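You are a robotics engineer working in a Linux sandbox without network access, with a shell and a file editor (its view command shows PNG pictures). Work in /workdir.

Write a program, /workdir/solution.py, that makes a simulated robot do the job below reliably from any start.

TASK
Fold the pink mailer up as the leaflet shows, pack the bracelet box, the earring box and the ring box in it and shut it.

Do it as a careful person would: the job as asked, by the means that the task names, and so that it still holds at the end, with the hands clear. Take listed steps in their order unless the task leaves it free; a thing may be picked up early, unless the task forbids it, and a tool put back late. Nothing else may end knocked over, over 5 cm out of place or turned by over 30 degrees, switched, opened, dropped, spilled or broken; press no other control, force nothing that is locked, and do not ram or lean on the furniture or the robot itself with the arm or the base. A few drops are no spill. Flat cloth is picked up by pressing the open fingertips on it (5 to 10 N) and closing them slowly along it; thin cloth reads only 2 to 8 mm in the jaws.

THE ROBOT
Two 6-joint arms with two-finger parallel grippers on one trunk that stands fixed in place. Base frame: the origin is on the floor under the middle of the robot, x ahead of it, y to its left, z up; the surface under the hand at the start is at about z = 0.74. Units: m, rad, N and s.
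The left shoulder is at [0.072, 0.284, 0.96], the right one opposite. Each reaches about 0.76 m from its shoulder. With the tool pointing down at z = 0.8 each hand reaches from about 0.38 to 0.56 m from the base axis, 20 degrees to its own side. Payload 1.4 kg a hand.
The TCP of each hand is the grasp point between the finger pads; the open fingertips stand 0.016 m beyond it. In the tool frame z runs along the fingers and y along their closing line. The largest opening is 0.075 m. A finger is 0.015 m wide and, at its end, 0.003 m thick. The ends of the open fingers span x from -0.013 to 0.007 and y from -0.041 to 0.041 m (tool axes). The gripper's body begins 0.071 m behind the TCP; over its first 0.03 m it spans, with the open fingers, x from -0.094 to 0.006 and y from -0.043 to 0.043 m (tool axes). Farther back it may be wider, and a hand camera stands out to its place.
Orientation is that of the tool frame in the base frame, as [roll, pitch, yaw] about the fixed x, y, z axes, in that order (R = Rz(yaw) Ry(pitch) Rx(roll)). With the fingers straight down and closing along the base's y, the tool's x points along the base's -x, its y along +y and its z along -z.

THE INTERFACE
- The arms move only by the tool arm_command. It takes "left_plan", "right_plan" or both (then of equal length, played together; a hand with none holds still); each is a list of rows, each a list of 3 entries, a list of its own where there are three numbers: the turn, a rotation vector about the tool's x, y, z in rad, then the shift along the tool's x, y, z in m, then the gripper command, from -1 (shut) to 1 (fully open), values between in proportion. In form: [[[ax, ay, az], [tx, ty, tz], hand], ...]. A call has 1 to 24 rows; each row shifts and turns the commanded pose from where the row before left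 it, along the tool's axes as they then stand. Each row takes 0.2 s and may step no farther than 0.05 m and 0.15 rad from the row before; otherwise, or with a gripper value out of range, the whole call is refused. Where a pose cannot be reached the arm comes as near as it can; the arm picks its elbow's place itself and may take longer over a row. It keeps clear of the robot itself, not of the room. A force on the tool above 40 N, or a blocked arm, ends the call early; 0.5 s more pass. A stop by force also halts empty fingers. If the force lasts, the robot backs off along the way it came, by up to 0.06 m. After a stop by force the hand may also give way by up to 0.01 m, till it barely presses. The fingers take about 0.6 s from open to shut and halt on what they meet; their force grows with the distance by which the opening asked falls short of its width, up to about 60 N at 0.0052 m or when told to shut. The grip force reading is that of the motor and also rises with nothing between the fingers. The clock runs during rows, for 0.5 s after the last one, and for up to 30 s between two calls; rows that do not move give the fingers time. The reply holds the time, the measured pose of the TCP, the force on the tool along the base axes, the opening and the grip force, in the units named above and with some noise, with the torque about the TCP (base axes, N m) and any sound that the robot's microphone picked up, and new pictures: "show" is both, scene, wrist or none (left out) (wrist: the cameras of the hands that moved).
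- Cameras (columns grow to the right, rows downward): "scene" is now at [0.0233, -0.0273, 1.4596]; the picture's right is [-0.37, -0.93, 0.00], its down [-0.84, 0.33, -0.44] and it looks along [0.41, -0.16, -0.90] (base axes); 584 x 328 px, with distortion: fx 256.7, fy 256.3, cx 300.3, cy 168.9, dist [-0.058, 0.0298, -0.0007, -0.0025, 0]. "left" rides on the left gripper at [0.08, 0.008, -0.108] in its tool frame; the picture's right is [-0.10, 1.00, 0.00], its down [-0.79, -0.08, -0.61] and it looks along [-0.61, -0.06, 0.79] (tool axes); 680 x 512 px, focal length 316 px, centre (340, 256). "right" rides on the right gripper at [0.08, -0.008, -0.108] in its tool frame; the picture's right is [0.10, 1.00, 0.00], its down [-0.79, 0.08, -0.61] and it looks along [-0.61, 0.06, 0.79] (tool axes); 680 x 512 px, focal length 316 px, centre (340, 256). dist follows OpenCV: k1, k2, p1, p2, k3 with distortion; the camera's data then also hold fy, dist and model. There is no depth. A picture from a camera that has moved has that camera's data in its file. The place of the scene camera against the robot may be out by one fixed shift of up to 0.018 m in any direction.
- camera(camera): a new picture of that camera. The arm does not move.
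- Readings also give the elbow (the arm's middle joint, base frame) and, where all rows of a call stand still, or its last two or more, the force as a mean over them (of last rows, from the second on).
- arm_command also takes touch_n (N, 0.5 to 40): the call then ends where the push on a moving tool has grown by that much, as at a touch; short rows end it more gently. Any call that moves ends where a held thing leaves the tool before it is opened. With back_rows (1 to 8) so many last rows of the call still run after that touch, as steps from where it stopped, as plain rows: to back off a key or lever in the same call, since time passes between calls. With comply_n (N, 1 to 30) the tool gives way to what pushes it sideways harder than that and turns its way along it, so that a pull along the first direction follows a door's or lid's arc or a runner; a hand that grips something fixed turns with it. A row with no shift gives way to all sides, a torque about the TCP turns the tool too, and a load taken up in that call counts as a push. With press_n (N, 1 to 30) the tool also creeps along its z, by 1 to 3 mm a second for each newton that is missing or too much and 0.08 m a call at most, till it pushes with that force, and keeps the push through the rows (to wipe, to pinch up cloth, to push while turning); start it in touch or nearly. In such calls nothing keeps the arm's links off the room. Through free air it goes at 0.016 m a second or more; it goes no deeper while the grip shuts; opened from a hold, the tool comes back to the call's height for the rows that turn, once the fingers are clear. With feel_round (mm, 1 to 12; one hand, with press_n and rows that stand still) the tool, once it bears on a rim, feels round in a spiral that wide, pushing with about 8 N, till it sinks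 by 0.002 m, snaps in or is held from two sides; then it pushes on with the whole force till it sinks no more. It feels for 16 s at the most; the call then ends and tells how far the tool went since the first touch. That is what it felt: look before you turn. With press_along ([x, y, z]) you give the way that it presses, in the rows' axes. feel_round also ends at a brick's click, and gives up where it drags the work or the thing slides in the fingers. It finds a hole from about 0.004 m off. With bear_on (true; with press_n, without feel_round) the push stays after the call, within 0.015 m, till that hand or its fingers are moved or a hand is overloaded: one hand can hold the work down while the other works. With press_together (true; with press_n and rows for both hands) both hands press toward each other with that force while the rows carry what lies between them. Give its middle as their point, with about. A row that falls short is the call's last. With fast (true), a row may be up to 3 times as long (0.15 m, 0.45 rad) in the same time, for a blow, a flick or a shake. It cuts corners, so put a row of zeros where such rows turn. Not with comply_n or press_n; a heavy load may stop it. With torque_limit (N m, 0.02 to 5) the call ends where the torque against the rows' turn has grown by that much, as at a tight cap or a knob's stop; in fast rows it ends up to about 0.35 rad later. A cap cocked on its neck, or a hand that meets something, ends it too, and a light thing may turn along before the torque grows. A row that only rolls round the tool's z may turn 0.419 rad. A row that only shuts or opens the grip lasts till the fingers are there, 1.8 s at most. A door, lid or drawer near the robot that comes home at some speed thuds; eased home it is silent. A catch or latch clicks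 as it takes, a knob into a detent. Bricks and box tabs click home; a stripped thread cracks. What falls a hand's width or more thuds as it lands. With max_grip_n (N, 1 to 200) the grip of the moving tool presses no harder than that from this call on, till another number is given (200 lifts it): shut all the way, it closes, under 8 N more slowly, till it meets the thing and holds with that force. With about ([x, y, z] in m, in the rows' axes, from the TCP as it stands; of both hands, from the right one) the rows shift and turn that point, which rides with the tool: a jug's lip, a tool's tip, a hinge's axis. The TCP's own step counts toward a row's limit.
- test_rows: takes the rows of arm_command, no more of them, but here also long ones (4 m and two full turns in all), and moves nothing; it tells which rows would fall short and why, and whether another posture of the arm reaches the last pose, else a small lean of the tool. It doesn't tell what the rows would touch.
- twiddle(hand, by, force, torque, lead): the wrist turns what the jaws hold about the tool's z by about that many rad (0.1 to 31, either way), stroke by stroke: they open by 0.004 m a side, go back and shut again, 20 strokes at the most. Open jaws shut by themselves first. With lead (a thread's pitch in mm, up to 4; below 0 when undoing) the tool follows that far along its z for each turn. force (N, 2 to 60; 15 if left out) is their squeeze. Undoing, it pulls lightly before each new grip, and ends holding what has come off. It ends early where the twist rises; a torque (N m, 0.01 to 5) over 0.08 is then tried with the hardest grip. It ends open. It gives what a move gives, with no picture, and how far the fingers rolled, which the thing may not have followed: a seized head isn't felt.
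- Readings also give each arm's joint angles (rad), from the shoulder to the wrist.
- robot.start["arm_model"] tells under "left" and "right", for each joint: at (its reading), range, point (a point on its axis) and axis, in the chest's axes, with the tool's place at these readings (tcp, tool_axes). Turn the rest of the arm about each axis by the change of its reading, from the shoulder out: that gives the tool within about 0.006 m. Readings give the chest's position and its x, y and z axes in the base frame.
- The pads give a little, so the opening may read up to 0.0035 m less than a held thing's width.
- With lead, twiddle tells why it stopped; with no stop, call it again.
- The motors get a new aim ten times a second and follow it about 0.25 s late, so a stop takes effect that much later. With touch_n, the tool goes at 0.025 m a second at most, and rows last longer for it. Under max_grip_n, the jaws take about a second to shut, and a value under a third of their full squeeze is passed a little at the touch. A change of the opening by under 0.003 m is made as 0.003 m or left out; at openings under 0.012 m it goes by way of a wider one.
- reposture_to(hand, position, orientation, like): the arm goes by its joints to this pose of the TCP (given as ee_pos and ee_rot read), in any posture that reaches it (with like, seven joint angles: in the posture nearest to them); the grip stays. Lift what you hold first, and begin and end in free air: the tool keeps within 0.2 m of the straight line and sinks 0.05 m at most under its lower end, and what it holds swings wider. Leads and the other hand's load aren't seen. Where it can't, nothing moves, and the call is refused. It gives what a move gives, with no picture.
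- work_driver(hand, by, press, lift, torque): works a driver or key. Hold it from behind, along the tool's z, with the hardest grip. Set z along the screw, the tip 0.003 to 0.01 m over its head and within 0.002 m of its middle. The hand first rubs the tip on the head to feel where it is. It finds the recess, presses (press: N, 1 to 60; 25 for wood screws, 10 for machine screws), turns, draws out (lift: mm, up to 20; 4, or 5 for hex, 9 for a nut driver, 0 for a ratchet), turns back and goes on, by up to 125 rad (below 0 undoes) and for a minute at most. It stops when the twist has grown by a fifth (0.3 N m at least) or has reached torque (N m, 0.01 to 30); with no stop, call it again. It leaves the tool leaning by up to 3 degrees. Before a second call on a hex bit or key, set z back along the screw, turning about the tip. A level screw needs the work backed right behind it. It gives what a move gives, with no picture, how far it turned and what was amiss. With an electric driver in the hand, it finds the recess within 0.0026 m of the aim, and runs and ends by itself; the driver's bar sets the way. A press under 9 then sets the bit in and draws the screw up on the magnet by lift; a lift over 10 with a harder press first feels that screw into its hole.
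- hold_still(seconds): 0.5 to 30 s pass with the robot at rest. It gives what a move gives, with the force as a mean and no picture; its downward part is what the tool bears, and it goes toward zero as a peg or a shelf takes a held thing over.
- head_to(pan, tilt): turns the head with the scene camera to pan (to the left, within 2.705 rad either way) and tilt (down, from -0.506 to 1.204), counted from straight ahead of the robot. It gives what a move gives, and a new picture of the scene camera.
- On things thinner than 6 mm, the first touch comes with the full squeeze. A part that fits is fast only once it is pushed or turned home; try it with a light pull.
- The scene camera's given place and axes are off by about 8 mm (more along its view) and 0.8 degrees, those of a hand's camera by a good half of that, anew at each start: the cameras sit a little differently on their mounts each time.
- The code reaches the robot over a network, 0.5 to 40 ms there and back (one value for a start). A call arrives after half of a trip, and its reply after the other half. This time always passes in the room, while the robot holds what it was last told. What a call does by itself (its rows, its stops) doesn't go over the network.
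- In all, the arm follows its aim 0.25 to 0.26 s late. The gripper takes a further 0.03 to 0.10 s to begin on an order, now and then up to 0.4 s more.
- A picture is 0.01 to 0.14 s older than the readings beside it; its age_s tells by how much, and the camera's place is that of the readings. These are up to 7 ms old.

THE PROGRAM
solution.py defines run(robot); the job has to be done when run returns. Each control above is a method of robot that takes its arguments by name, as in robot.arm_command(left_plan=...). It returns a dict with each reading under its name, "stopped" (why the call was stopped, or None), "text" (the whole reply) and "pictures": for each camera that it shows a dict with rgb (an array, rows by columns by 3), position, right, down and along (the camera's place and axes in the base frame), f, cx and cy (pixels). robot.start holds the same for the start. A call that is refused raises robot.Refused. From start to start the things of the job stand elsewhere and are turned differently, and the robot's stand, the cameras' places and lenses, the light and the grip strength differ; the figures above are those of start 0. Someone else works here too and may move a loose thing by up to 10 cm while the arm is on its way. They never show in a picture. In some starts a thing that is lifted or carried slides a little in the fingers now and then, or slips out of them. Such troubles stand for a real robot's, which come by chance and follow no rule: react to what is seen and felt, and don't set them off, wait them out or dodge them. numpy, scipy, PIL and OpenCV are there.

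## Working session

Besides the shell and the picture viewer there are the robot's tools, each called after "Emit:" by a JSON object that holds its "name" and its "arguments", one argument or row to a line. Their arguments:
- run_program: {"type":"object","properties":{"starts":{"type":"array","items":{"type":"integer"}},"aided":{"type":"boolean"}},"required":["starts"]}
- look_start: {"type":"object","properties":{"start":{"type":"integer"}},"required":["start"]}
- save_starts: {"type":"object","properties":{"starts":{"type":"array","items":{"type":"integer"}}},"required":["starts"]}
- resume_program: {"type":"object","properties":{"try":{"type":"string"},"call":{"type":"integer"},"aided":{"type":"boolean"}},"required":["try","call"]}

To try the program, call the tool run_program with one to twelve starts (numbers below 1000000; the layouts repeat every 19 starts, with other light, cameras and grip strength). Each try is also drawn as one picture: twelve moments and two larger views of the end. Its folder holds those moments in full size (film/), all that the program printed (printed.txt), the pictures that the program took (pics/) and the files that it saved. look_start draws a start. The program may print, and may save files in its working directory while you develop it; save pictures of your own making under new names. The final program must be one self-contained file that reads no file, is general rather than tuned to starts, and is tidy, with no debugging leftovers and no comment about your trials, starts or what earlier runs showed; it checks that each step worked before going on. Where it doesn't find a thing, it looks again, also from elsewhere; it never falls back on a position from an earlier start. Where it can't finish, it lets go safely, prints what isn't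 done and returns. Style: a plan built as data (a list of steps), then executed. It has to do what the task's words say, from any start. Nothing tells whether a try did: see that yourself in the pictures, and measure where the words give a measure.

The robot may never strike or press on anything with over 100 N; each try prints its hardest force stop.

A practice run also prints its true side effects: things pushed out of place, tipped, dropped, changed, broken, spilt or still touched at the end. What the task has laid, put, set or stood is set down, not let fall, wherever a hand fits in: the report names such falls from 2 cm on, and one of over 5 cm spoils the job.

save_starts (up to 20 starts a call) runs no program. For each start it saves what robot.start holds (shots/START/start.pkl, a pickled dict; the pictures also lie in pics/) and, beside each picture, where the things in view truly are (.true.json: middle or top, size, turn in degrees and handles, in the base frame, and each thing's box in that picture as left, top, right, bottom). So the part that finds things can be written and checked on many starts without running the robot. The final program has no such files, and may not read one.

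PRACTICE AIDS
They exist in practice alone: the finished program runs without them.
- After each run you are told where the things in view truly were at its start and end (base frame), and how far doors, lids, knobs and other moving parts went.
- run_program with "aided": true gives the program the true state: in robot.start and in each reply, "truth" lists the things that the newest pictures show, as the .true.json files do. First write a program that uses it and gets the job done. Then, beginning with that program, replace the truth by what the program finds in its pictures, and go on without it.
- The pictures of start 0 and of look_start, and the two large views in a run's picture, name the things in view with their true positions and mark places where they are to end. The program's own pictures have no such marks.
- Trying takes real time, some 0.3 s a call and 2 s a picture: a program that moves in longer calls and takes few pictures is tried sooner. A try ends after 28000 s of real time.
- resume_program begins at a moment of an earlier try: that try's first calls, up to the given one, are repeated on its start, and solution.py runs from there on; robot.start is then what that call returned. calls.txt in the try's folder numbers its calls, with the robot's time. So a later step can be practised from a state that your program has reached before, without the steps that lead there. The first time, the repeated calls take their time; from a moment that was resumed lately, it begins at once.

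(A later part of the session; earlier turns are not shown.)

```bash
cd /workdir; cat src/e_plan.py
```

```text
# ---------------------------------------------------------------- getting one's bearings

SIGHTS = (((0, 60, 150), 0, 0, 0), ((20, 120, 110), 40, -10, 0), ((-40, 60, 130), 10, -25, -70),
          ((-10, 30, 130), 0, 0, -30), ((-20, 60, 120), 25, -5, 70), ((-30, 80, 100), 30, -30, 10))
FIXED = (0.01, 0.01, 0.01)


def calibrate(rig, arm):
    """Look at the flat blank from several sides to learn where the hand and its camera truly are."""
    mailer, s, sights = rig.mailer, arm.sign, []
    blank = mailer.pose
    frame = on_table(min(380, blank.at[0] + 40), blank.at[1] / 3, 0)
    for (x, y, z), tilt, lean, roll in SIGHTS:
        spot = Spot((x, s * y, z), ry(lean) @ rx(-s * tilt) @ rz(s * roll) @ DOWN, opening=WIDE)
        view, = rig.views(rig.go(arm, spot, WAIT, frame=frame, show='wrist'))
        mailer.search(view, 0.2, 90, np.arange(-9, 10, 3))
        view.pose, view.doubt, mailer.pose = blank @ mailer.pose.inverse() @ view.pose, np.repeat((30, 6), 3), blank
        covariance = mailer.refine([view], (25, 15, 8, 5, 3, 2, 2), place_doubt=FIXED)[-6:, -6:]
        shown, missing = mailer.agreement([view])
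        if shown > 2 * missing + 20:
            tips = view.fingertips(view.project(fingertips(arm.width), arm.mount))
            sights.append(Sight(view, arm.read, arm.joints, arm.width, covariance, tips))
            arm.calibrate(sights)
    rig.go(arm, aside(arm), frame=BASE, step=40)
    if len(sights) < 4:
        raise Trouble(f'the {arm.side} camera did not make out the blank')


def get_bearings(rig):
    """Find the blank, calibrate the arms and the cameras against it, and map the table."""
    mailer = rig.mailer
    rig.call('head_to', pan=0.0, tilt=1.11)
    mailer.refine([rig.find(mailer)], (15, 8, 4, 3))
    for arm in rig.arms:
        arm.errors = np.zeros_like(arm.errors)
        calibrate(rig, arm)
    scene = rig.look_from(VANTAGES[0])[0]
    shown, missing = mailer.agreement([scene], slack=5)
    if missing > shown / 2:
        raise Trouble('the mailer was moved meanwhile')

    shift = np.r_[(10, 0) - (rig.left.errors[6:8] + rig.right.errors[6:8]) / 2, 0]
    mailer.pose = Pose(shift) @ mailer.pose
    for arm in rig.arms:
        arm.errors[6:9] += shift
        arm.aim = None
    given, scene.pose, scene.doubt = scene.pose, Pose(shift) @ scene.pose, np.repeat((10, 1), 3)
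    mailer.refine([scene], (8, 5, 3, 3), place_doubt=FIXED)
    rig.scene_mount = rig.scene_mount @ given.inverse() @ scene.pose

    views = rig.look_from(VANTAGES[0]) + rig.look_from(VANTAGES[1])
    for box in rig.boxes.values():
        if not any(box.search(view, SURELY_THERE[box.name]) for view in views[::3]):
            rig.find(box)
    outlines = [corners for thing in (mailer, *rig.boxes.values()) for corners in thing.outlines(thing.pose)]
    bare = np.max([view.from_above(view.like('table')) for view in views], 0) > 0.5
    rig.table_front = views[0].table_front()
    bare = (bare | (distance_to(outlines) < 20)) & (MAP[..., 0] > rig.table_front)
    rig.bare_table = cv2.medianBlur(bare.astype(np.uint8), 7)


def distance_to(outlines):
    """How far each cell of the map lies from the nearest of some outlines."""
    free = np.ones(MAP.shape[:2], np.uint8)
    for corners in outlines:
        cv2.fillPoly(free, [np.rint((corners - MAP[0, 0])[:, 1::-1] / CELL).astype(np.int32)], 0)
    return CELL * cv2.distanceTransform(free, cv2.DIST_L2, 5)


# ---------------------------------------------------------------- where the work is done

# A place for the mailer, how far off it may be in x, y and yaw, and the room that it and the hands need there.
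Station = namedtuple('Station', 'x y yaw leeway room')
FLAT = Station(327, -30, -11, (14, 25, 6.5), [(-125, 290, -150, 150), (-65, 65, -245, 245), (55, 285, -272, -150)])
WALLS = Station(402, 0, 0, (22, 25, 7), [(-170, 160, -160, 160), (-65, 65, -235, 235), (-25, 100, -330, 330)])
FRONT = WALLS._replace(x=410, leeway=(14, 25, 7))
TRAY = Station(368, -22, 0, (12, 14, 3.5), [])


def place_of(rig, station):
    return on_table(max(station.x, rig.table_front + 100), station.y, station.yaw)


def has_arrived(rig, station):
    gaps = rig.mailer.pose.change_to(place_of(rig, station))[[0, 1, 5]]
    return all(np.abs(gaps) / station.leeway <= 1 + rig.attempt / 3)


def has_lip(rig, side, least=11):
    return rig.mailer.angles[f'{side} inner wall'] >= least or rig.sprung(side)


def towing_arm(rig, station):
    """The arm that can best take hold of the mailer and pull it to a station."""
    def merit(arm):
        side, ease = arm.side, flap_grip(rig, arm, place_of(rig, station))[0]
        if not has_lip(rig, side):
            ease = min(ease, best_pinch(rig, LIPS[side])[0] - 30)
        pull = arm.sign * (station.y - rig.mailer.pose.at[1]) / 50
        return (min(ease, 3 * ease) + pull + 25 * has_lip(rig, side) + 200 * (side in rig.latched) - 20 * arm.shortfalls
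                - 100 * (rig.mailer.angles[f'{side} lid wing'] > 45 or rig.sprung(side)))

    return max(rig.arms, key=merit)


def slide(rig, station):
    """Draw the mailer to a station, or half-way if no grip suits the whole way."""
    arm, here, goal = towing_arm(rig, station), rig.mailer.pose, place_of(rig, station)
    if arm.side in rig.latched:
        slide_by_wall(rig, arm, goal)
    else:
        slide_by_flap(rig, arm, goal if flap_grip(rig, arm, goal)[0] > 2 else here.nudged(here.change_to(goal) / 2))


def patches(pose, rectangles):
    return [pose @ np.c_[sheet(*rectangle), np.zeros(4)] for rectangle in rectangles]


def room_needed(rig, station):
    """What the blank and the hands sweep on the way to a station, and while they work there."""
    here, goal = rig.mailer.pose, place_of(rig, station)
    if has_arrived(rig, station):
        return patches(here, station.room)
    s = towing_arm(rig, station).sign
    return patches(goal, station.room) + [outline for pose in (here, *glide(here, goal)) for outline in (
        *patches(pose, [(-30, 70, s * 150, s * 255)]), *rig.mailer.outlines(pose))]


def boxes_in_the_way(rig, station):
    distance = distance_to(room_needed(rig, station))
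    return [box for box in rig.loose_boxes()
            if not box.pose or distance[distance_to(box.outlines(box.pose)[:1]) == 0].min() < 8]


def clear_the_way(rig, station):
    for box in rig.loose_boxes():
        if not box.pose:
            rig.find(box)
    for box in boxes_in_the_way(rig, station):
        park(rig, box, room_needed(rig, station) + patches(place_of(rig, WALLS), WALLS.room))
        rig.stand_by(*rig.arms)


# ---------------------------------------------------------------- the boxes

# A box's place in the mailer, the way the hand's camera points there, the hand's possible tilts toward that
# side, and the ways, counted from the box's length, in which the camera may point when the box is taken.
Slot = namedtuple('Slot', 'x y heading tilts quarters')
SLOTS = {'bracelet box': Slot(4, 0, 180, (28,), (0, 180)),
         'earring box': Slot(0, -44, -90, (10, -8), (90, 270)),
         'ring box': Slot(-6, 44, 90, (10, -8), (0, 90, 180, 270))}
Grip = namedtuple('Grip', 'ease arm frame tilt')


def on_box(tilt, height=0, opening=0):
    """The fingertips astride a box, in a frame at its foot whose x points to the hand's camera."""
    return Spot((0, 0, 4 + 6 * abs(sin(tilt)) + height), ry(tilt) @ rz(180) @ DOWN, TIP, opening)


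def grip_frames(box):
    return [box.pose @ Pose(rot=rz(quarter)) for quarter in SLOTS[box.name].quarters]


def ease_at(arm, tilt, frame):
    return min(arm.comfort(on_box(tilt, height), frame) for height in (0, 100))


def best_grip(rig, box, tilts, goal):
    """The arm and the grip that are most at ease both where the box lies and at its goal."""
    grips = [Grip(min(ease_at(arm, tilt, frame), ease_at(arm, tilt, goal)), arm, frame, tilt)
             for arm, frame, tilt in product(rig.arms, grip_frames(box), tilts)]
    return max(grips, key=lambda grip: min(grip.ease, 25) + grip.tilt / 10 + grip.arm.sign * box.pose.at[1] / 20)


def look_at(rig, arm, box, spot, frame):
    views = rig.views(rig.go(arm, spot, WAIT, frame=frame, show='wrist'))
    if not box.search(views[0], SURELY_THERE[box.name], 130):
        box.pose = None
        raise Trouble(f'the {box.name} is not where it was')
    box.settle(views)
    box.refine(views, (3, 2, 2))


def pick_up(rig, box, grip):
    """Come down on a box, looking on the way as it may be moved meanwhile, and grip it."""
    _, arm, frame, tilt = grip
    width, height = BOXES[box.name][SLOTS[box.name].quarters[0] == 0], 100
    for _ in range(6):
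        look_at(rig, arm, box, on_box(tilt, height, width + 20), frame)
        before, frame = frame, min(grip_frames(box), key=lambda other: abs(frame.change_to(other)[5]))
        if height < 50 and before.near(frame, 8, 8):
            break
        height = 35 if before.near(frame, 40, 45) else 100
    rig.go(arm, on_box(tilt, 22, width + 20), on_box(tilt, 0, width + 20), WAIT, frame=frame, step=12)
    rig.go(arm, on_box(tilt), WAIT, WAIT, WAIT, frame=frame, max_grip_n=22)
    if abs(arm.width - width + 1) > 5:
        raise Trouble(f'the fingers missed the {box.name}')
    return frame, width


def slippage(box, view, grasp, held):
    """How far a box that shows against the mailer has slid along the fingers' faces, if that is worth heeding."""
    own = np.maximum(view.like(box.name), view.like('table') * (box.name == 'bracelet box'))
    image = own - view.like('mailer') * (1 - own)

    def cover(shift):
        inside = np.zeros(image.shape, np.uint8)
        for corners in box.outlines(grasp @ Pose(shift) @ held):
            cv2.fillPoly(inside, [np.rint(view.project(corners)).astype(np.int32)], 1)
        return image[inside > 0].sum() * (1 - abs(shift[0]) / 500 - abs(shift[2]) / 120)

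    slid = max(product(range(-24, 25, 2), [0], (-6, -3, 0, 3)), key=cover)[0]
    return slid if abs(slid) > 5 else 0


def move_box(rig, box, grip, goal, way, snug=False):
    """Carry a box along a way of frames and heights, lower it there and set it down at a goal close by."""
    _, arm, _, tilt = grip
    frame, width = pick_up(rig, box, grip)
    held, box.pose, (over, top) = frame.inverse() @ box.pose, None, way[-1]
    spots = [carried(on_box(tilt, height), place) for place, height in [(frame, 28), *way]]
    view, = rig.views(rig.go(arm, *spots, WAIT, frame=Pose(), step=20, carrying=True, show='wrist'))
    if arm.width < width - 8:
        raise Trouble(f'the {box.name} slipped from the fingers')
    grasp = arm.pose @ Pose(on_box(tilt).at - on_box(tilt).rot @ TIP, on_box(tilt).rot).inverse()
    back = Pose((-slippage(box, view, grasp, held) if snug else 0, 0, 0))
    rig.go(arm, on_box(tilt, top), on_box(tilt, 26), WAIT, frame=over @ back, step=15, carrying=True)
    free = arm.force[2]
    for place, height in (over, 12), (over, 4), (goal, 2), (goal, -1):
        rig.go(arm, on_box(tilt, height), WAIT, frame=place @ back, step=6, carrying=True)
        if arm.force[2] > free + 10:
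            break
    rig.go(arm, on_box(tilt, height, width + 7), WAIT, WAIT, on_box(tilt, 30, width + 7), frame=place @ back, step=10,
           max_grip_n=200)
    box.pose = on_table(*goal.at[:2], 0)
    look_at(rig, arm, box, on_box(tilt, 90, width + 7), goal @ back)


def park(rig, box, keep_clear):
    """Put a box down on the nearest bare piece of table that is out of the way and well within reach."""
    others = [other.outlines(other.pose)[0] for other in rig.loose_boxes() if other is not box]
    bare = CELL * cv2.distanceTransform(rig.bare_table, cv2.DIST_L2, 5)
    room = np.minimum(distance_to(keep_clear + others) - 12, bare)
    free = (room > np.hypot(*BOXES[box.name][:2]) / 2 + 12) & (MAP[..., 0] < 500)
    places = MAP[::6, ::6][free[::6, ::6]]
    for x, y, _ in sorted(places, key=lambda place: np.linalg.norm(place - box.pose.at)):
        arm = rig.left if y > 0 else rig.right
        for goal in [on_table(x, y, arm.sign * heading) for heading in (180, 135)]:
            if max(ease_at(arm, tilt, goal) for tilt in SLOTS[box.name].tilts) > 12:
                grip = best_grip(rig, box, (10, -15), goal)
                if grip.ease > 2:
                    return move_box(rig, box, grip, goal, [(goal, 28)])
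    raise Trouble(f'there is no free place for the {box.name}')


def pack(rig, name):
    box, slot, mailer = rig.boxes[name], SLOTS[name], rig.mailer.pose
    if not box.pose:
        rig.find(box)

    def place(x, y):
        return mailer @ Pose((x, y, CARD), rz(slot.heading))

    def inside():
        return all(np.abs(mailer.inverse() @ box.pose.at)[:2] < (50, 75))

    goal, over = place(slot.x, slot.y), place(slot.x, slot.y + 7 * np.sign(slot.y))
    if not inside():
        if best_grip(rig, box, slot.tilts, goal).ease < 2:
            park(rig, box, patches(mailer, WALLS.room))
        beside = place(-10, 170 * np.sign((mailer.inverse() @ box.pose.at)[1]))
        move_box(rig, box, best_grip(rig, box, slot.tilts, goal), goal, [(beside, 28), (beside, 74), (over, 74)],
                 snug=True)
    if inside():
        rig.packed.add(name)


# ---------------------------------------------------------------- the plan

# What is done, how to tell that it is done, how it is likely to leave the creases, and what has to hold before.
Step = namedtuple('Step', 'name action done outcomes needs', defaults=((), ()))
TRIES = 8


def fold(name, action, crease, least, outcome, needs):
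    """A step that is done once a crease rests at some angle at least."""
    return Step(name, action, lambda rig: rig.mailer.angles[crease] >= least, [outcome], needs)


def at(station):
    """The steps that get the mailer to a station, with room around it."""
    def side(rig):
        return towing_arm(rig, station).side

    clear = Step('move the boxes out of the way', partial(clear_the_way, station=station),
                 lambda rig: not station.room or not boxes_in_the_way(rig, station))
    lip = Step('lift an edge to pull by', lambda rig: pinch_up(rig, LIPS[side(rig)]),
               lambda rig: has_lip(rig, side(rig), 12.5), [{'left inner wall': 0, 'right inner wall': 0}], [clear])
    return [clear, Step('slide the mailer into place', partial(slide, station=station),
                        partial(has_arrived, station=station), [], [lip, clear]), clear]


def make_plan():
    lips = {side: Step(f'lift the edge of the {side} inner wall', partial(pinch_up, flap=LIPS[side]),
                       partial(has_lip, side=side), [{f'{side} inner wall': 18}]) for side in SIDES}
    wing = fold('lift the edge of the right wing', partial(pinch_up, flap=WING), WING.name, 14, {WING.name: 16},
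                at(FLAT))
    back_crease = fold('crease the back wall', crease_back_wall, 'back wall', 22, {'back wall': 28}, [wing, *at(FLAT)])
    ears = {side: [fold(f'fold the {side} {end} ear in', partial(action, side=side), f'{side} {end} ear', 72,
                        {f'{side} {end} ear': 85}, at(WALLS))
                   for end, action in (('back', fold_back_ear), ('front', fold_front_ear))] for side in SIDES}
    return [
        Step('find the mailer and the boxes', get_bearings, lambda rig: rig.table_front),
        *[lips[side]._replace(done=partial(has_lip, side=side, least=14), needs=at(FLAT)) for side in SIDES],
        fold('crease the front wall', crease_front_wall, 'front wall', 14, {'front wall': 22}, [wing, *at(FLAT)]),
        fold('raise the back wall', raise_back_wall, 'back wall', 62,
             {'back wall': 78, 'lid': -16, 'left back ear': -6, 'right back ear': -6},
             [back_crease, *at(FLAT._replace(leeway=(24, 42, 11)))]),
        fold('raise the front wall', raise_front_wall, 'front wall', 72, {'front wall': 83}, at(FRONT)),
        *ears['right'], *ears['left'],
        *[Step(f'roll the {side} side wall over and latch it', partial(roll_side, side=side),
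               lambda rig, side=side: side in rig.latched, [finished_side(side), sprung_side(side)],
               [*ears[side], lips[side], *at(WALLS)]) for side in ('right', 'left')],
        *[Step(f'pack the {name}', partial(pack, name=name), lambda rig, name=name: name in rig.packed, [], at(TRAY))
          for name in BOXES],
        fold('fold the right wing', crease_right_wing, 'right lid wing', 82, {'right lid wing': 92}, at(TRAY)),
        fold('fold the tuck flap', crease_tuck_flap, 'tuck flap', 40, {'tuck flap': 58}, at(TRAY)),
        fold('fold the left wing and shut the lid', shut_lid, 'lid', 84,
             {'lid': 90, 'tuck flap': 90, 'left lid wing': 90, 'right lid wing': 90}, at(TRAY))]


def carry_out(rig, step):
    """Try a step till the pictures show that it is done."""
    for attempt in range(TRIES + 1):
        rig.attempt = attempt % 4
        if step.done(rig):
            return
        if attempt == TRIES:
            raise Trouble(f'could not {step.name}')
        for earlier in step.needs:
            carry_out(rig, earlier)
        rig.attempt = attempt % 4
        if step.done(rig):
            return
        try:
            step.action(rig)
        except Trouble as trouble:
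            print(f'Trying to {step.name}: {trouble}')
            rig.let_go()
        if rig.table_front:
            rig.survey(step.outcomes)


def run(robot):
    rig, plan = Rig(robot), make_plan()
    for index, step in enumerate(plan):
        try:
            carry_out(rig, step)
        except Trouble as trouble:
            rig.let_go()
            print(f'Stopped: {trouble}. Not done: ' + '; '.join(step.name for step in plan[index:]))
            return
    print('The mailer is folded, packed and shut.')
```

Emit:
{"name": "run_program", "arguments": {
  "starts": [205,213,214,231,212,220,240,253,202,244,248,249]
}}

```text
start 205: the program ran to its end; ended at 957 s after 339 calls; force stops 0; side effects: none; picture: runs/084_start205/film.png
truly, at the start (base frame, m): pink mailer middle [0.319, 0.062, 0.741], turned -74.0 degrees; bracelet box middle [0.452, -0.194, 0.749], turned 165.0 degrees; pink mailer inside top [0.323, 0.063, 0.743], turned -74.0 degrees; earring box middle [0.325, -0.237, 0.749], turned -100.0 degrees; ring box middle [0.396, 0.394, 0.75], turned -91.0 degrees; pink mailer left back ear middle [0.371, 0.196, 0.741], turned to 0.0 degrees (shut 90.0, open 0.0); pink mailer right inner wall middle [0.371, -0.122, 0.741], turned to 0.0 degrees (shut 90.0, open 0.0); pink mailer right wall top middle [0.362, -0.09, 0.741], turned to 0.0 degrees (shut 90.0, open 0.0); pink mailer right front ear middle [0.268, -0.072, 0.741], turned to -0.0 degrees (shut 90.0, open 0.0); pink mailer right outer wall middle [0.353, -0.058, 0.741], turned to -0.0 degrees (shut 90.0, open 0.0); pink mailer left outer wall middle [0.286, 0.181, 0.741], turned to -0.0 degrees (shut 90.0, open 0.0); pink mailer back wall middle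 [0.403, 0.085, 0.741], turned to -0.0 degrees (shut 90.0, open 0.0); pink mailer left wall top middle [0.277, 0.214, 0.741], turned to 0.0 degrees (shut 90.0, open 0.0); pink mailer left lid wing middle [0.458, 0.209, 0.741], turned to 0.0 degrees (shut 90.0, open 0.0); pink mailer left inner wall middle [0.268, 0.246, 0.741], turned to 0.0 degrees (shut 90.0, open 0.0); pink mailer lid middle [0.485, 0.108, 0.741], turned to -0.0 degrees (shut 90.0, open 0.0)
truly, at the end (base frame, m): pink mailer right wall top middle [0.363, -0.11, 0.803], turned to 89.8 degrees (shut 90.0, open 0.0); pink mailer left wall top middle [0.362, 0.071, 0.803], turned to 87.7 degrees (shut 90.0, open 0.0); pink mailer right outer wall middle [0.363, -0.113, 0.772], turned to 89.5 degrees (shut 90.0, open 0.0); pink mailer right lid wing middle [0.364, -0.101, 0.778], turned to 90.0 degrees (shut 90.0, open 0.0); pink mailer left outer wall middle [0.362, 0.074, 0.772], turned to 89.5 degrees (shut 90.0, open 0.0); pink mailer right inner wall middle [0.363, -0.106, 0.773], turned to 89.6 degrees (shut 90.0, open 0.0); pink mailer left lid wing middle [0.363, 0.063, 0.778], turned to 89.0 degrees (shut 90.0, open 0.0); pink mailer left inner wall middle [0.362, 0.067, 0.773], turned to 91.6 degrees (shut 90.0, open 0.0); pink mailer lid middle [0.363, -0.019, 0.8], turned to 91.5 degrees (shut 90.0, open 0.0); pink mailer front wall middle [0.306, -0.02, 0.772], turned to 89.3 degrees (shut 90.0, open 0.0); pink mailer tuck flap middle [0.309, -0.02, 0.771], turned to 88.1 degrees (shut 90.0, open 0.0); pink mailer back wall middle [0.419, -0.019, 0.772], turned to 90.9 degrees (shut 90.0, open 0.0); polishing cloth middle [0.618, -0.425, 0.758], its own corners [[0.526, -0.37, 0.751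], [0.524, -0.438, 0.747], [0.695, -0.459, 0.741], [0.71, -0.359, 0.742]], 27% lying open
truly, parts that move: pink mailer left back ear turns from 90 (shut) to 0 (open) degrees: 0 at the start, -1.6 to 141.6 on the way, 89.5 at the end; pink mailer right inner wall turns from 90 (shut) to 0 (open) degrees: 0 at the start, 0 to 122.8 on the way, 89.6 at the end; pink mailer right wall top turns from 90 (shut) to 0 (open) degrees: 0 at the start, -0.3 to 91.7 on the way, 89.8 at the end; pink mailer right front ear turns from 90 (shut) to 0 (open) degrees: -0 at the start, -6.5 to 144.1 on the way, 89.5 at the end; pink mailer right outer wall turns from 90 (shut) to 0 (open) degrees: -0 at the start, -0.2 to 92.3 on the way, 89.5 at the end; pink mailer left outer wall turns from 90 (shut) to 0 (open) degrees: -0 at the start, -0.2 to 90.5 on the way, 89.5 at the end; pink mailer back wall turns from 90 (shut) to 0 (open) degrees: -0 at the start, -0.2 to 135.2 on the way, 90.9 at the end; pink mailer left wall top turns from 90 (shut) to 0 (open) degrees: 0 at the start, -0.4 to 88.6 on the way, 87.7 at the end
The mailer is folded, packed and shut.

start 213: the program ran to its end; ended at 1014 s after 365 calls; force stops 0; side effects: none; picture: runs/084_start213/film.png
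truly, at the start (base frame, m): pink mailer middle [0.443, -0.067, 0.741], turned -105.0 degrees; bracelet box middle [0.508, -0.348, 0.749], turned 109.0 degrees; pink mailer inside top [0.447, -0.068, 0.743], turned -105.0 degrees; earring box middle [0.366, -0.33, 0.749], turned -84.0 degrees; ring box middle [0.452, 0.31, 0.75], turned -118.0 degrees; pink mailer front wall middle [0.36, -0.044, 0.741], turned to 0.0 degrees (shut 90.0, open 0.0); pink mailer left front ear middle [0.391, 0.066, 0.741], turned to -0.0 degrees (shut 90.0, open 0.0); pink mailer right inner wall middle [0.393, -0.251, 0.741], turned to 0.0 degrees (shut 90.0, open 0.0); pink mailer right front ear middle [0.33, -0.155, 0.741], turned to -0.0 degrees (shut 90.0, open 0.0); pink mailer right wall top middle [0.402, -0.219, 0.741], turned to 0.0 degrees (shut 90.0, open 0.0); pink mailer right outer wall middle [0.411, -0.187, 0.741], turned to -0.0 degrees (shut 90.0, open 0.0); pink mailer left outer wall middle [0.476, 0.053, 0.741], turned to -0.0 degrees (shut 90.0, open 0.0); pink mailer left wall top middle [0.485, 0.085, 0.741], turned to 0.0 degrees (shut 90.0, open 0.0); pink mailer left inner wall middle [0.494, 0.117, 0.741], turned to 0.0 degrees (shut 90.0, open 0.0); pink mailer right back ear middle [0.496, -0.2, 0.741], turned to 0.0 degrees (shut 90.0, open 0.0); pink mailer back wall middle [0.528, -0.09, 0.741], turned to -0.0 degrees (shut 90.0, open 0.0)
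truly, at the end (base frame, m): pink mailer right wall top middle [0.351, -0.116, 0.803], turned to 87.4 degrees (shut 90.0, open 0.0); pink mailer left wall top middle [0.349, 0.064, 0.803], turned to 87.4 degrees (shut 90.0, open 0.0); pink mailer right outer wall middle [0.351, -0.12, 0.772], turned to 89.5 degrees (shut 90.0, open 0.0); pink mailer right lid wing middle [0.352, -0.108, 0.778], turned to 89.8 degrees (shut 90.0, open 0.0); pink mailer left outer wall middle [0.349, 0.067, 0.772], turned to 89.5 degrees (shut 90.0, open 0.0); pink mailer right inner wall middle [0.351, -0.113, 0.773], turned to 91.9 degrees (shut 90.0, open 0.0); pink mailer left lid wing middle [0.35, 0.056, 0.778], turned to 89.0 degrees (shut 90.0, open 0.0); pink mailer left inner wall middle [0.349, 0.06, 0.773], turned to 91.9 degrees (shut 90.0, open 0.0); pink mailer lid middle [0.351, -0.026, 0.8], turned to 91.5 degrees (shut 90.0, open 0.0); pink mailer front wall middle [0.293, -0.027, 0.772], turned to 89.3 degrees (shut 90.0, open 0.0); pink mailer tuck flap middle [0.296, -0.027, 0.771], turned to 88.1 degrees (shut 90.0, open 0.0); pink mailer back wall middle [0.406, -0.026, 0.772], turned to 90.9 degrees (shut 90.0, open 0.0)
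truly, parts that move: pink mailer front wall turns from 90 (shut) to 0 (open) degrees: 0 at the start, 0 to 133.3 on the way, 89.3 at the end; pink mailer left front ear turns from 90 (shut) to 0 (open) degrees: -0 at the start, -0 to 143.6 on the way, 89.5 at the end; pink mailer right inner wall turns from 90 (shut) to 0 (open) degrees: 0 at the start, 0 to 124.5 on the way, 91.9 at the end; pink mailer right front ear turns from 90 (shut) to 0 (open) degrees: -0 at the start, -0 to 144 on the way, 89.5 at the end; pink mailer right wall top turns from 90 (shut) to 0 (open) degrees: 0 at the start, -1.1 to 89.6 on the way, 87.4 at the end; pink mailer right outer wall turns from 90 (shut) to 0 (open) degrees: -0 at the start, -0.2 to 93.7 on the way, 89.5 at the end; pink mailer left outer wall turns from 90 (shut) to 0 (open) degrees: -0 at the start, -0.1 to 90.5 on the way, 89.5 at the end; pink mailer left wall top turns from 90 (shut) to 0 (open) degrees: 0 at the start, -1.1 to 88.8 on the way, 87.4 at the end
The mailer is folded, packed and shut.

start 214: the program ran to its end; ended at 949 s after 316 calls; force stops 0; side effects: none; picture: runs/084_start214/film.png
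truly, at the start (base frame, m): pink mailer middle [0.308, -0.196, 0.741], turned -74.0 degrees; bracelet box middle [0.381, -0.471, 0.749], turned 53.0 degrees; pink mailer inside top [0.312, -0.195, 0.743], turned -74.0 degrees; earring box middle [0.257, -0.435, 0.749], turned -73.0 degrees; ring box middle [0.346, 0.205, 0.75], turned -99.0 degrees; pink mailer left wall top middle [0.266, -0.044, 0.741], turned to 0.0 degrees (shut 90.0, open 0.0); pink mailer left inner wall middle [0.257, -0.012, 0.741], turned to 0.0 degrees (shut 90.0, open 0.0); pink mailer left outer wall middle [0.275, -0.076, 0.741], turned to -0.0 degrees (shut 90.0, open 0.0); pink mailer right front ear middle [0.257, -0.329, 0.741], turned to -0.0 degrees (shut 90.0, open 0.0); pink mailer left back ear middle [0.36, -0.062, 0.741], turned to 0.0 degrees (shut 90.0, open 0.0); pink mailer right inner wall middle [0.36, -0.38, 0.741], turned to 0.0 degrees (shut 90.0, open 0.0); pink mailer left front ear middle [0.195, -0.108, 0.741], turned to -0.0 degrees (shut 90.0, open 0.0); pink mailer right wall top middle [0.351, -0.348, 0.741], turned to 0.0 degrees (shut 90.0, open 0.0); pink mailer right outer wall middle [0.342, -0.315, 0.741], turned to -0.0 degrees (shut 90.0, open 0.0); pink mailer left lid wing middle [0.447, -0.048, 0.741], turned to 0.0 degrees (shut 90.0, open 0.0); pink mailer back wall middle [0.392, -0.172, 0.741], turned to -0.0 degrees (shut 90.0, open 0.0)
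truly, at the end (base frame, m): pink mailer right wall top middle [0.353, -0.115, 0.802], turned to 91.0 degrees (shut 90.0, open 0.0); pink mailer left wall top middle [0.352, 0.066, 0.803], turned to 87.1 degrees (shut 90.0, open 0.0); pink mailer right outer wall middle [0.353, -0.118, 0.772], turned to 89.5 degrees (shut 90.0, open 0.0); pink mailer right lid wing middle [0.354, -0.106, 0.778], turned to 90.4 degrees (shut 90.0, open 0.0); pink mailer right inner wall middle [0.353, -0.111, 0.772], turned to 88.3 degrees (shut 90.0, open 0.0); pink mailer left outer wall middle [0.352, 0.069, 0.772], turned to 89.5 degrees (shut 90.0, open 0.0); pink mailer left lid wing middle [0.353, 0.058, 0.778], turned to 89.0 degrees (shut 90.0, open 0.0); pink mailer left inner wall middle [0.352, 0.062, 0.773], turned to 92.2 degrees (shut 90.0, open 0.0); pink mailer lid middle [0.353, -0.025, 0.8], turned to 91.5 degrees (shut 90.0, open 0.0); pink mailer front wall middle [0.296, -0.025, 0.772], turned to 89.3 degrees (shut 90.0, open 0.0); pink mailer tuck flap middle [0.299, -0.025, 0.771], turned to 88.1 degrees (shut 90.0, open 0.0); pink mailer back wall middle [0.408, -0.024, 0.772], turned to 90.9 degrees (shut 90.0, open 0.0); mailer leaflet middle [0.746, -0.188, 0.873], turned -78.0 degrees
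truly, parts that move: pink mailer left wall top turns from 90 (shut) to 0 (open) degrees: 0 at the start, -0.2 to 88.5 on the way, 87.1 at the end; pink mailer left inner wall turns from 90 (shut) to 0 (open) degrees: 0 at the start, 0 to 111.1 on the way, 92.2 at the end; pink mailer left outer wall turns from 90 (shut) to 0 (open) degrees: -0 at the start, -0.2 to 90.4 on the way, 89.5 at the end; pink mailer right front ear turns from 90 (shut) to 0 (open) degrees: -0 at the start, -5.4 to 143.8 on the way, 89.5 at the end; pink mailer left back ear turns from 90 (shut) to 0 (open) degrees: 0 at the start, -1.4 to 143.6 on the way, 89.5 at the end; pink mailer right inner wall turns from 90 (shut) to 0 (open) degrees: 0 at the start, 0 to 124.5 on the way, 88.3 at the end; pink mailer left front ear turns from 90 (shut) to 0 (open) degrees: -0 at the start, -5.4 to 143.1 on the way, 89.5 at the end; pink mailer right wall top turns from 90 (shut) to 0 (open) degrees: 0 at the start, -0.9 to 94.9 on the way, 91 at the end
The mailer is folded, packed and shut.

start 231: the program ran to its end; ended at 1120 s after 399 calls; force stops 0; side effects: none; picture: runs/084_start231/film.png
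truly, at the start (base frame, m): pink mailer middle [0.363, -0.055, 0.741], turned -67.0 degrees; bracelet box middle [0.516, -0.304, 0.749], turned 65.0 degrees; pink mailer inside top [0.366, -0.053, 0.743], turned -67.0 degrees; earring box middle [0.393, -0.338, 0.749], turned -114.0 degrees; ring box middle [0.468, 0.261, 0.75], turned -91.0 degrees; pink mailer right front ear middle [0.329, -0.194, 0.741], turned to -0.0 degrees (shut 90.0, open 0.0); pink mailer left front ear middle [0.239, 0.017, 0.741], turned to -0.0 degrees (shut 90.0, open 0.0); pink mailer left outer wall middle [0.314, 0.059, 0.741], turned to -0.0 degrees (shut 90.0, open 0.0); pink mailer left wall top middle [0.301, 0.09, 0.741], turned to 0.0 degrees (shut 90.0, open 0.0); pink mailer right wall top middle [0.425, -0.2, 0.741], turned to 0.0 degrees (shut 90.0, open 0.0); pink mailer right inner wall middle [0.438, -0.231, 0.741], turned to 0.0 degrees (shut 90.0, open 0.0); pink mailer right outer wall middle [0.412, -0.169, 0.741], turned to -0.0 degrees (shut 90.0, open 0.0); pink mailer left inner wall middle [0.287, 0.121, 0.741], turned to 0.0 degrees (shut 90.0, open 0.0); pink mailer front wall middle [0.283, -0.089, 0.741], turned to 0.0 degrees (shut 90.0, open 0.0); pink mailer left back ear middle [0.396, 0.084, 0.741], turned to 0.0 degrees (shut 90.0, open 0.0); pink mailer right back ear middle [0.487, -0.127, 0.741], turned to 0.0 degrees (shut 90.0, open 0.0)
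truly, at the end (base frame, m): pink mailer left wall top middle [0.345, 0.065, 0.803], turned to 86.4 degrees (shut 90.0, open 0.0); pink mailer right wall top middle [0.349, -0.116, 0.803], turned to 86.2 degrees (shut 90.0, open 0.0); pink mailer left outer wall middle [0.345, 0.068, 0.772], turned to 89.6 degrees (shut 90.0, open 0.0); pink mailer right outer wall middle [0.349, -0.119, 0.772], turned to 89.6 degrees (shut 90.0, open 0.0); pink mailer left lid wing middle [0.346, 0.057, 0.778], turned to 89.0 degrees (shut 90.0, open 0.0); pink mailer left inner wall middle [0.345, 0.061, 0.773], turned to 92.9 degrees (shut 90.0, open 0.0); pink mailer right inner wall middle [0.349, -0.112, 0.773], turned to 93.1 degrees (shut 90.0, open 0.0); pink mailer right lid wing middle [0.349, -0.107, 0.778], turned to 90.6 degrees (shut 90.0, open 0.0); pink mailer lid middle [0.348, -0.025, 0.8], turned to 91.5 degrees (shut 90.0, open 0.0); pink mailer front wall middle [0.29, -0.027, 0.772], turned to 89.3 degrees (shut 90.0, open 0.0); pink mailer tuck flap middle [0.293, -0.026, 0.771], turned to 88.1 degrees (shut 90.0, open 0.0); pink mailer back wall middle [0.403, -0.024, 0.772], turned to 90.9 degrees (shut 90.0, open 0.0)
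truly, parts that move: pink mailer right front ear turns from 90 (shut) to 0 (open) degrees: -0 at the start, -5.2 to 143.8 on the way, 89.5 at the end; pink mailer left front ear turns from 90 (shut) to 0 (open) degrees: -0 at the start, -5.2 to 143.4 on the way, 89.5 at the end; pink mailer left outer wall turns from 90 (shut) to 0 (open) degrees: -0 at the start, -0.3 to 90.5 on the way, 89.6 at the end; pink mailer left wall top turns from 90 (shut) to 0 (open) degrees: 0 at the start, -0.4 to 88.3 on the way, 86.4 at the end; pink mailer right wall top turns from 90 (shut) to 0 (open) degrees: 0 at the start, -1 to 89.4 on the way, 86.2 at the end; pink mailer right inner wall turns from 90 (shut) to 0 (open) degrees: 0 at the start, -0.1 to 132.9 on the way, 93.1 at the end; pink mailer right outer wall turns from 90 (shut) to 0 (open) degrees: -0 at the start, -0.2 to 90.5 on the way, 89.6 at the end; pink mailer left inner wall turns from 90 (shut) to 0 (open) degrees: 0 at the start, 0 to 137.9 on the way, 92.9 at the end
Trying to lift an edge to pull by: the mailer is not where it was
The mailer is folded, packed and shut.

start 212: the program ran to its end; ended at 1054 s after 373 calls; force stops 0; side effects: none; picture: runs/084_start212/film.png
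truly, at the start (base frame, m): pink mailer middle [0.363, -0.055, 0.741], turned -67.0 degrees; bracelet box middle [0.516, -0.304, 0.749], turned 65.0 degrees; pink mailer inside top [0.366, -0.053, 0.743], turned -67.0 degrees; earring box middle [0.393, -0.338, 0.749], turned -114.0 degrees; ring box middle [0.468, 0.261, 0.75], turned -91.0 degrees; pink mailer left front ear middle [0.239, 0.017, 0.741], turned to -0.0 degrees (shut 90.0, open 0.0); pink mailer left outer wall middle [0.314, 0.059, 0.741], turned to -0.0 degrees (shut 90.0, open 0.0); pink mailer left wall top middle [0.301, 0.09, 0.741], turned to 0.0 degrees (shut 90.0, open 0.0); pink mailer left inner wall middle [0.287, 0.121, 0.741], turned to 0.0 degrees (shut 90.0, open 0.0); pink mailer front wall middle [0.283, -0.089, 0.741], turned to 0.0 degrees (shut 90.0, open 0.0); pink mailer left back ear middle [0.396, 0.084, 0.741], turned to 0.0 degrees (shut 90.0, open 0.0); pink mailer back wall middle [0.443, -0.021, 0.741], turned to -0.0 degrees (shut 90.0, open 0.0); pink mailer right front ear middle [0.329, -0.194, 0.741], turned to -0.0 degrees (shut 90.0, open 0.0); pink mailer right wall top middle [0.425, -0.2, 0.741], turned to 0.0 degrees (shut 90.0, open 0.0); pink mailer right outer wall middle [0.412, -0.169, 0.741], turned to -0.0 degrees (shut 90.0, open 0.0); pink mailer right inner wall middle [0.438, -0.231, 0.741], turned to 0.0 degrees (shut 90.0, open 0.0)
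truly, at the end (base frame, m): pink mailer right wall top middle [0.345, -0.116, 0.803], turned to 87.7 degrees (shut 90.0, open 0.0); pink mailer left wall top middle [0.346, 0.065, 0.803], turned to 84.4 degrees (shut 90.0, open 0.0); pink mailer right outer wall middle [0.345, -0.119, 0.772], turned to 89.5 degrees (shut 90.0, open 0.0); pink mailer left outer wall middle [0.346, 0.068, 0.772], turned to 89.6 degrees (shut 90.0, open 0.0); pink mailer right lid wing middle [0.346, -0.107, 0.778], turned to 90.5 degrees (shut 90.0, open 0.0); pink mailer right inner wall middle [0.345, -0.112, 0.773], turned to 91.6 degrees (shut 90.0, open 0.0); pink mailer left lid wing middle [0.347, 0.057, 0.778], turned to 89.0 degrees (shut 90.0, open 0.0); pink mailer left inner wall middle [0.346, 0.061, 0.773], turned to 94.9 degrees (shut 90.0, open 0.0); pink mailer lid middle [0.346, -0.026, 0.8], turned to 91.5 degrees (shut 90.0, open 0.0); pink mailer tuck flap middle [0.292, -0.025, 0.771], turned to 88.1 degrees (shut 90.0, open 0.0); pink mailer front wall middle [0.289, -0.025, 0.772], turned to 89.3 degrees (shut 90.0, open 0.0); pink mailer back wall middle [0.401, -0.026, 0.772], turned to 90.9 degrees (shut 90.0, open 0.0)
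truly, parts that move: pink mailer left front ear turns from 90 (shut) to 0 (open) degrees: -0 at the start, -6 to 143.4 on the way, 89.5 at the end; pink mailer left outer wall turns from 90 (shut) to 0 (open) degrees: -0 at the start, -0.2 to 90.5 on the way, 89.6 at the end; pink mailer left wall top turns from 90 (shut) to 0 (open) degrees: 0 at the start, 0 to 84.7 on the way, 84.4 at the end; pink mailer left inner wall turns from 90 (shut) to 0 (open) degrees: 0 at the start, -0.2 to 125.2 on the way, 94.9 at the end; pink mailer front wall turns from 90 (shut) to 0 (open) degrees: 0 at the start, 0 to 137.8 on the way, 89.3 at the end; pink mailer left back ear turns from 90 (shut) to 0 (open) degrees: 0 at the start, -1.7 to 143.1 on the way, 89.5 at the end; pink mailer back wall turns from 90 (shut) to 0 (open) degrees: -0 at the start, -0.2 to 135.3 on the way, 90.9 at the end; pink mailer right front ear turns from 90 (shut) to 0 (open) degrees: -0 at the start, -6 to 143.9 on the way, 89.5 at the end
The mailer is folded, packed and shut.

start 220: the program ran to its end; ended at 1061 s after 381 calls; force stops 0; side effects: none; picture: runs/084_start220/film.png
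truly, at the start (base frame, m): pink mailer middle [0.45, 0.103, 0.741], turned -93.0 degrees; bracelet box middle [0.471, -0.278, 0.749], turned 41.0 degrees; pink mailer inside top [0.454, 0.103, 0.743], turned -93.0 degrees; earring box middle [0.374, -0.245, 0.749], turned -113.0 degrees; ring box middle [0.45, 0.364, 0.75], turned -84.0 degrees; pink mailer left front ear middle [0.37, 0.222, 0.741], turned to -0.0 degrees (shut 90.0, open 0.0); pink mailer front wall middle [0.364, 0.107, 0.741], turned to 0.0 degrees (shut 90.0, open 0.0); pink mailer left outer wall middle [0.456, 0.227, 0.741], turned to -0.0 degrees (shut 90.0, open 0.0); pink mailer left wall top middle [0.458, 0.261, 0.741], turned to 0.0 degrees (shut 90.0, open 0.0); pink mailer left inner wall middle [0.46, 0.294, 0.741], turned to 0.0 degrees (shut 90.0, open 0.0); pink mailer left back ear middle [0.542, 0.214, 0.741], turned to 0.0 degrees (shut 90.0, open 0.0); pink mailer right front ear middle [0.359, -0.008, 0.741], turned to -0.0 degrees (shut 90.0, open 0.0); pink mailer back wall middle [0.537, 0.099, 0.741], turned to -0.0 degrees (shut 90.0, open 0.0); pink mailer right outer wall middle [0.444, -0.021, 0.741], turned to -0.0 degrees (shut 90.0, open 0.0); pink mailer right inner wall middle [0.441, -0.088, 0.741], turned to 0.0 degrees (shut 90.0, open 0.0); pink mailer right wall top middle [0.443, -0.055, 0.741], turned to 0.0 degrees (shut 90.0, open 0.0)
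truly, at the end (base frame, m): pink mailer right wall top middle [0.36, -0.108, 0.803], turned to 77.7 degrees (shut 90.0, open 0.0); pink mailer left wall top middle [0.349, 0.072, 0.803], turned to 86.8 degrees (shut 90.0, open 0.0); pink mailer right outer wall middle [0.36, -0.112, 0.772], turned to 89.7 degrees (shut 90.0, open 0.0); pink mailer left outer wall middle [0.349, 0.075, 0.772], turned to 89.6 degrees (shut 90.0, open 0.0); pink mailer right inner wall middle [0.36, -0.105, 0.774], turned to 101.4 degrees (shut 90.0, open 0.0); pink mailer right lid wing middle [0.36, -0.099, 0.778], turned to 91.9 degrees (shut 90.0, open 0.0); pink mailer left lid wing middle [0.351, 0.064, 0.778], turned to 89.0 degrees (shut 90.0, open 0.0); pink mailer left inner wall middle [0.349, 0.068, 0.773], turned to 92.6 degrees (shut 90.0, open 0.0); pink mailer lid middle [0.355, -0.018, 0.8], turned to 91.5 degrees (shut 90.0, open 0.0); pink mailer front wall middle [0.298, -0.022, 0.772], turned to 89.4 degrees (shut 90.0, open 0.0); pink mailer tuck flap middle [0.301, -0.022, 0.771], turned to 88.1 degrees (shut 90.0, open 0.0); pink mailer back wall middle [0.41, -0.015, 0.772], turned to 91.0 degrees (shut 90.0, open 0.0); polishing cloth middle [0.668, -0.425, 0.758], its own corners [[0.576, -0.37, 0.751], [0.574, -0.438, 0.747], [0.745, -0.459, 0.741], [0.76, -0.359, 0.742]], 27% lying open
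truly, parts that move: pink mailer left front ear turns from 90 (shut) to 0 (open) degrees: -0 at the start, -0 to 144 on the way, 89.5 at the end; pink mailer front wall turns from 90 (shut) to 0 (open) degrees: 0 at the start, 0 to 133.4 on the way, 89.4 at the end; pink mailer left outer wall turns from 90 (shut) to 0 (open) degrees: -0 at the start, -0.2 to 90.4 on the way, 89.6 at the end; pink mailer left wall top turns from 90 (shut) to 0 (open) degrees: 0 at the start, -0.4 to 92.2 on the way, 86.8 at the end; pink mailer left inner wall turns from 90 (shut) to 0 (open) degrees: 0 at the start, 0 to 108.3 on the way, 92.6 at the end; pink mailer left back ear turns from 90 (shut) to 0 (open) degrees: 0 at the start, -3.8 to 144.4 on the way, 89.5 at the end; pink mailer right front ear turns from 90 (shut) to 0 (open) degrees: -0 at the start, -0 to 143.5 on the way, 89.5 at the end; pink mailer back wall turns from 90 (shut) to 0 (open) degrees: -0 at the start, -0.1 to 136.5 on the way, 91 at the end
The mailer is folded, packed and shut.

start 240: the program ran to its end; ended at 945 s after 332 calls; force stops 0; side effects: none; picture: runs/084_start240/film.png
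truly, at the start (base frame, m): pink mailer middle [0.42, -0.023, 0.741], turned -75.0 degrees; bracelet box middle [0.478, -0.339, 0.749], turned -152.0 degrees; pink mailer inside top [0.424, -0.022, 0.743], turned -75.0 degrees; earring box middle [0.365, -0.321, 0.749], turned -114.0 degrees; ring box middle [0.447, 0.278, 0.75], turned -86.0 degrees; pink mailer right front ear middle [0.368, -0.157, 0.741], turned to -0.0 degrees (shut 90.0, open 0.0); pink mailer left front ear middle [0.308, 0.065, 0.741], turned to -0.0 degrees (shut 90.0, open 0.0); pink mailer left wall top middle [0.379, 0.129, 0.741], turned to 0.0 degrees (shut 90.0, open 0.0); pink mailer left outer wall middle [0.388, 0.096, 0.741], turned to -0.0 degrees (shut 90.0, open 0.0); pink mailer right wall top middle [0.462, -0.176, 0.741], turned to 0.0 degrees (shut 90.0, open 0.0); pink mailer right inner wall middle [0.47, -0.208, 0.741], turned to 0.0 degrees (shut 90.0, open 0.0); pink mailer right outer wall middle [0.453, -0.143, 0.741], turned to -0.0 degrees (shut 90.0, open 0.0); pink mailer left inner wall middle [0.37, 0.161, 0.741], turned to 0.0 degrees (shut 90.0, open 0.0); pink mailer front wall middle [0.337, -0.046, 0.741], turned to 0.0 degrees (shut 90.0, open 0.0); pink mailer left back ear middle [0.473, 0.11, 0.741], turned to 0.0 degrees (shut 90.0, open 0.0); pink mailer right back ear middle [0.533, -0.112, 0.741], turned to 0.0 degrees (shut 90.0, open 0.0)
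truly, at the end (base frame, m): pink mailer right wall top middle [0.371, -0.113, 0.803], turned to 87.5 degrees (shut 90.0, open 0.0); pink mailer left wall top middle [0.365, 0.067, 0.803], turned to 86.5 degrees (shut 90.0, open 0.0); pink mailer right outer wall middle [0.371, -0.117, 0.772], turned to 89.5 degrees (shut 90.0, open 0.0); pink mailer left outer wall middle [0.365, 0.07, 0.772], turned to 89.6 degrees (shut 90.0, open 0.0); pink mailer right lid wing middle [0.371, -0.105, 0.778], turned to 90.5 degrees (shut 90.0, open 0.0); pink mailer right inner wall middle [0.371, -0.11, 0.773], turned to 91.8 degrees (shut 90.0, open 0.0); pink mailer left lid wing middle [0.366, 0.059, 0.778], turned to 89.0 degrees (shut 90.0, open 0.0); pink mailer left inner wall middle [0.365, 0.063, 0.773], turned to 92.8 degrees (shut 90.0, open 0.0); pink mailer lid middle [0.369, -0.023, 0.8], turned to 91.5 degrees (shut 90.0, open 0.0); pink mailer front wall middle [0.311, -0.025, 0.772], turned to 89.3 degrees (shut 90.0, open 0.0); pink mailer tuck flap middle [0.314, -0.025, 0.771], turned to 88.1 degrees (shut 90.0, open 0.0); pink mailer back wall middle [0.424, -0.022, 0.772], turned to 90.9 degrees (shut 90.0, open 0.0)
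truly, parts that move: pink mailer right front ear turns from 90 (shut) to 0 (open) degrees: -0 at the start, -6 to 144 on the way, 89.5 at the end; pink mailer left front ear turns from 90 (shut) to 0 (open) degrees: -0 at the start, -6 to 144.1 on the way, 89.5 at the end; pink mailer left wall top turns from 90 (shut) to 0 (open) degrees: 0 at the start, -1.2 to 98 on the way, 86.5 at the end; pink mailer left outer wall turns from 90 (shut) to 0 (open) degrees: -0 at the start, -0.2 to 90.4 on the way, 89.6 at the end; pink mailer right wall top turns from 90 (shut) to 0 (open) degrees: 0 at the start, -0.8 to 89.7 on the way, 87.5 at the end; pink mailer right inner wall turns from 90 (shut) to 0 (open) degrees: 0 at the start, 0 to 123.4 on the way, 91.8 at the end; pink mailer right outer wall turns from 90 (shut) to 0 (open) degrees: -0 at the start, -0.2 to 92.4 on the way, 89.5 at the end; pink mailer left inner wall turns from 90 (shut) to 0 (open) degrees: 0 at the start, -0.1 to 110.4 on the way, 92.8 at the end
The mailer is folded, packed and shut.

start 253: the program ran to its end; ended at 1021 s after 367 calls; force stops 0; side effects: none; picture: runs/084_start253/film.png
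truly, at the start (base frame, m): pink mailer middle [0.369, -0.006, 0.741], turned -73.0 degrees; bracelet box middle [0.476, -0.264, 0.749], turned -158.0 degrees; pink mailer inside top [0.372, -0.005, 0.743], turned -73.0 degrees; earring box middle [0.371, -0.292, 0.749], turned -89.0 degrees; ring box middle [0.453, 0.357, 0.75], turned -104.0 degrees; pink mailer right front ear middle [0.321, -0.142, 0.741], turned to -0.0 degrees (shut 90.0, open 0.0); pink mailer left wall top middle [0.322, 0.144, 0.741], turned to 0.0 degrees (shut 90.0, open 0.0); pink mailer left outer wall middle [0.332, 0.112, 0.741], turned to -0.0 degrees (shut 90.0, open 0.0); pink mailer left inner wall middle [0.312, 0.176, 0.741], turned to 0.0 degrees (shut 90.0, open 0.0); pink mailer left front ear middle [0.253, 0.078, 0.741], turned to -0.0 degrees (shut 90.0, open 0.0); pink mailer right outer wall middle [0.406, -0.125, 0.741], turned to -0.0 degrees (shut 90.0, open 0.0); pink mailer right wall top middle [0.416, -0.157, 0.741], turned to 0.0 degrees (shut 90.0, open 0.0); pink mailer left back ear middle [0.416, 0.129, 0.741], turned to 0.0 degrees (shut 90.0, open 0.0); pink mailer right inner wall middle [0.426, -0.189, 0.741], turned to 0.0 degrees (shut 90.0, open 0.0); pink mailer front wall middle [0.286, -0.032, 0.741], turned to 0.0 degrees (shut 90.0, open 0.0); pink mailer back wall middle [0.452, 0.019, 0.741], turned to -0.0 degrees (shut 90.0, open 0.0)
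truly, at the end (base frame, m): pink mailer right wall top middle [0.383, -0.109, 0.803], turned to 78.5 degrees (shut 90.0, open 0.0); pink mailer left wall top middle [0.37, 0.071, 0.803], turned to 84.1 degrees (shut 90.0, open 0.0); pink mailer right outer wall middle [0.383, -0.112, 0.772], turned to 89.7 degrees (shut 90.0, open 0.0); pink mailer left outer wall middle [0.37, 0.074, 0.772], turned to 89.6 degrees (shut 90.0, open 0.0); pink mailer right inner wall middle [0.383, -0.105, 0.774], turned to 100.7 degrees (shut 90.0, open 0.0); pink mailer right lid wing middle [0.383, -0.101, 0.778], turned to 89.0 degrees (shut 90.0, open 0.0); pink mailer left lid wing middle [0.371, 0.063, 0.778], turned to 89.0 degrees (shut 90.0, open 0.0); pink mailer left inner wall middle [0.37, 0.067, 0.773], turned to 95.2 degrees (shut 90.0, open 0.0); pink mailer lid middle [0.377, -0.019, 0.8], turned to 91.5 degrees (shut 90.0, open 0.0); pink mailer front wall middle [0.32, -0.023, 0.772], turned to 89.3 degrees (shut 90.0, open 0.0); pink mailer tuck flap middle [0.323, -0.023, 0.771], turned to 88.1 degrees (shut 90.0, open 0.0); pink mailer back wall middle [0.432, -0.015, 0.772], turned to 90.9 degrees (shut 90.0, open 0.0); polishing cloth middle [0.668, -0.475, 0.758], its own corners [[0.576, -0.42, 0.751], [0.574, -0.488, 0.747], [0.745, -0.509, 0.741], [0.76, -0.409, 0.742]], 27% lying open
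truly, parts that move: pink mailer right front ear turns from 90 (shut) to 0 (open) degrees: -0 at the start, -4.6 to 144.1 on the way, 89.5 at the end; pink mailer left wall top turns from 90 (shut) to 0 (open) degrees: 0 at the start, -0.7 to 92.8 on the way, 84.1 at the end; pink mailer left outer wall turns from 90 (shut) to 0 (open) degrees: -0 at the start, -0.2 to 90.4 on the way, 89.6 at the end; pink mailer left inner wall turns from 90 (shut) to 0 (open) degrees: 0 at the start, 0 to 110.1 on the way, 95.2 at the end; pink mailer left front ear turns from 90 (shut) to 0 (open) degrees: -0 at the start, -4.6 to 143.8 on the way, 89.5 at the end; pink mailer right outer wall turns from 90 (shut) to 0 (open) degrees: -0 at the start, -0.2 to 90.5 on the way, 89.7 at the end; pink mailer right wall top turns from 90 (shut) to 0 (open) degrees: 0 at the start, -2.1 to 82.1 on the way, 78.5 at the end; pink mailer left back ear turns from 90 (shut) to 0 (open) degrees: 0 at the start, -0.1 to 142.7 on the way, 89.5 at the end
The mailer is folded, packed and shut.

start 202: the program ran to its end; ended at 991 s after 350 calls; force stops 0; side effects: none; picture: runs/084_start202/film.png
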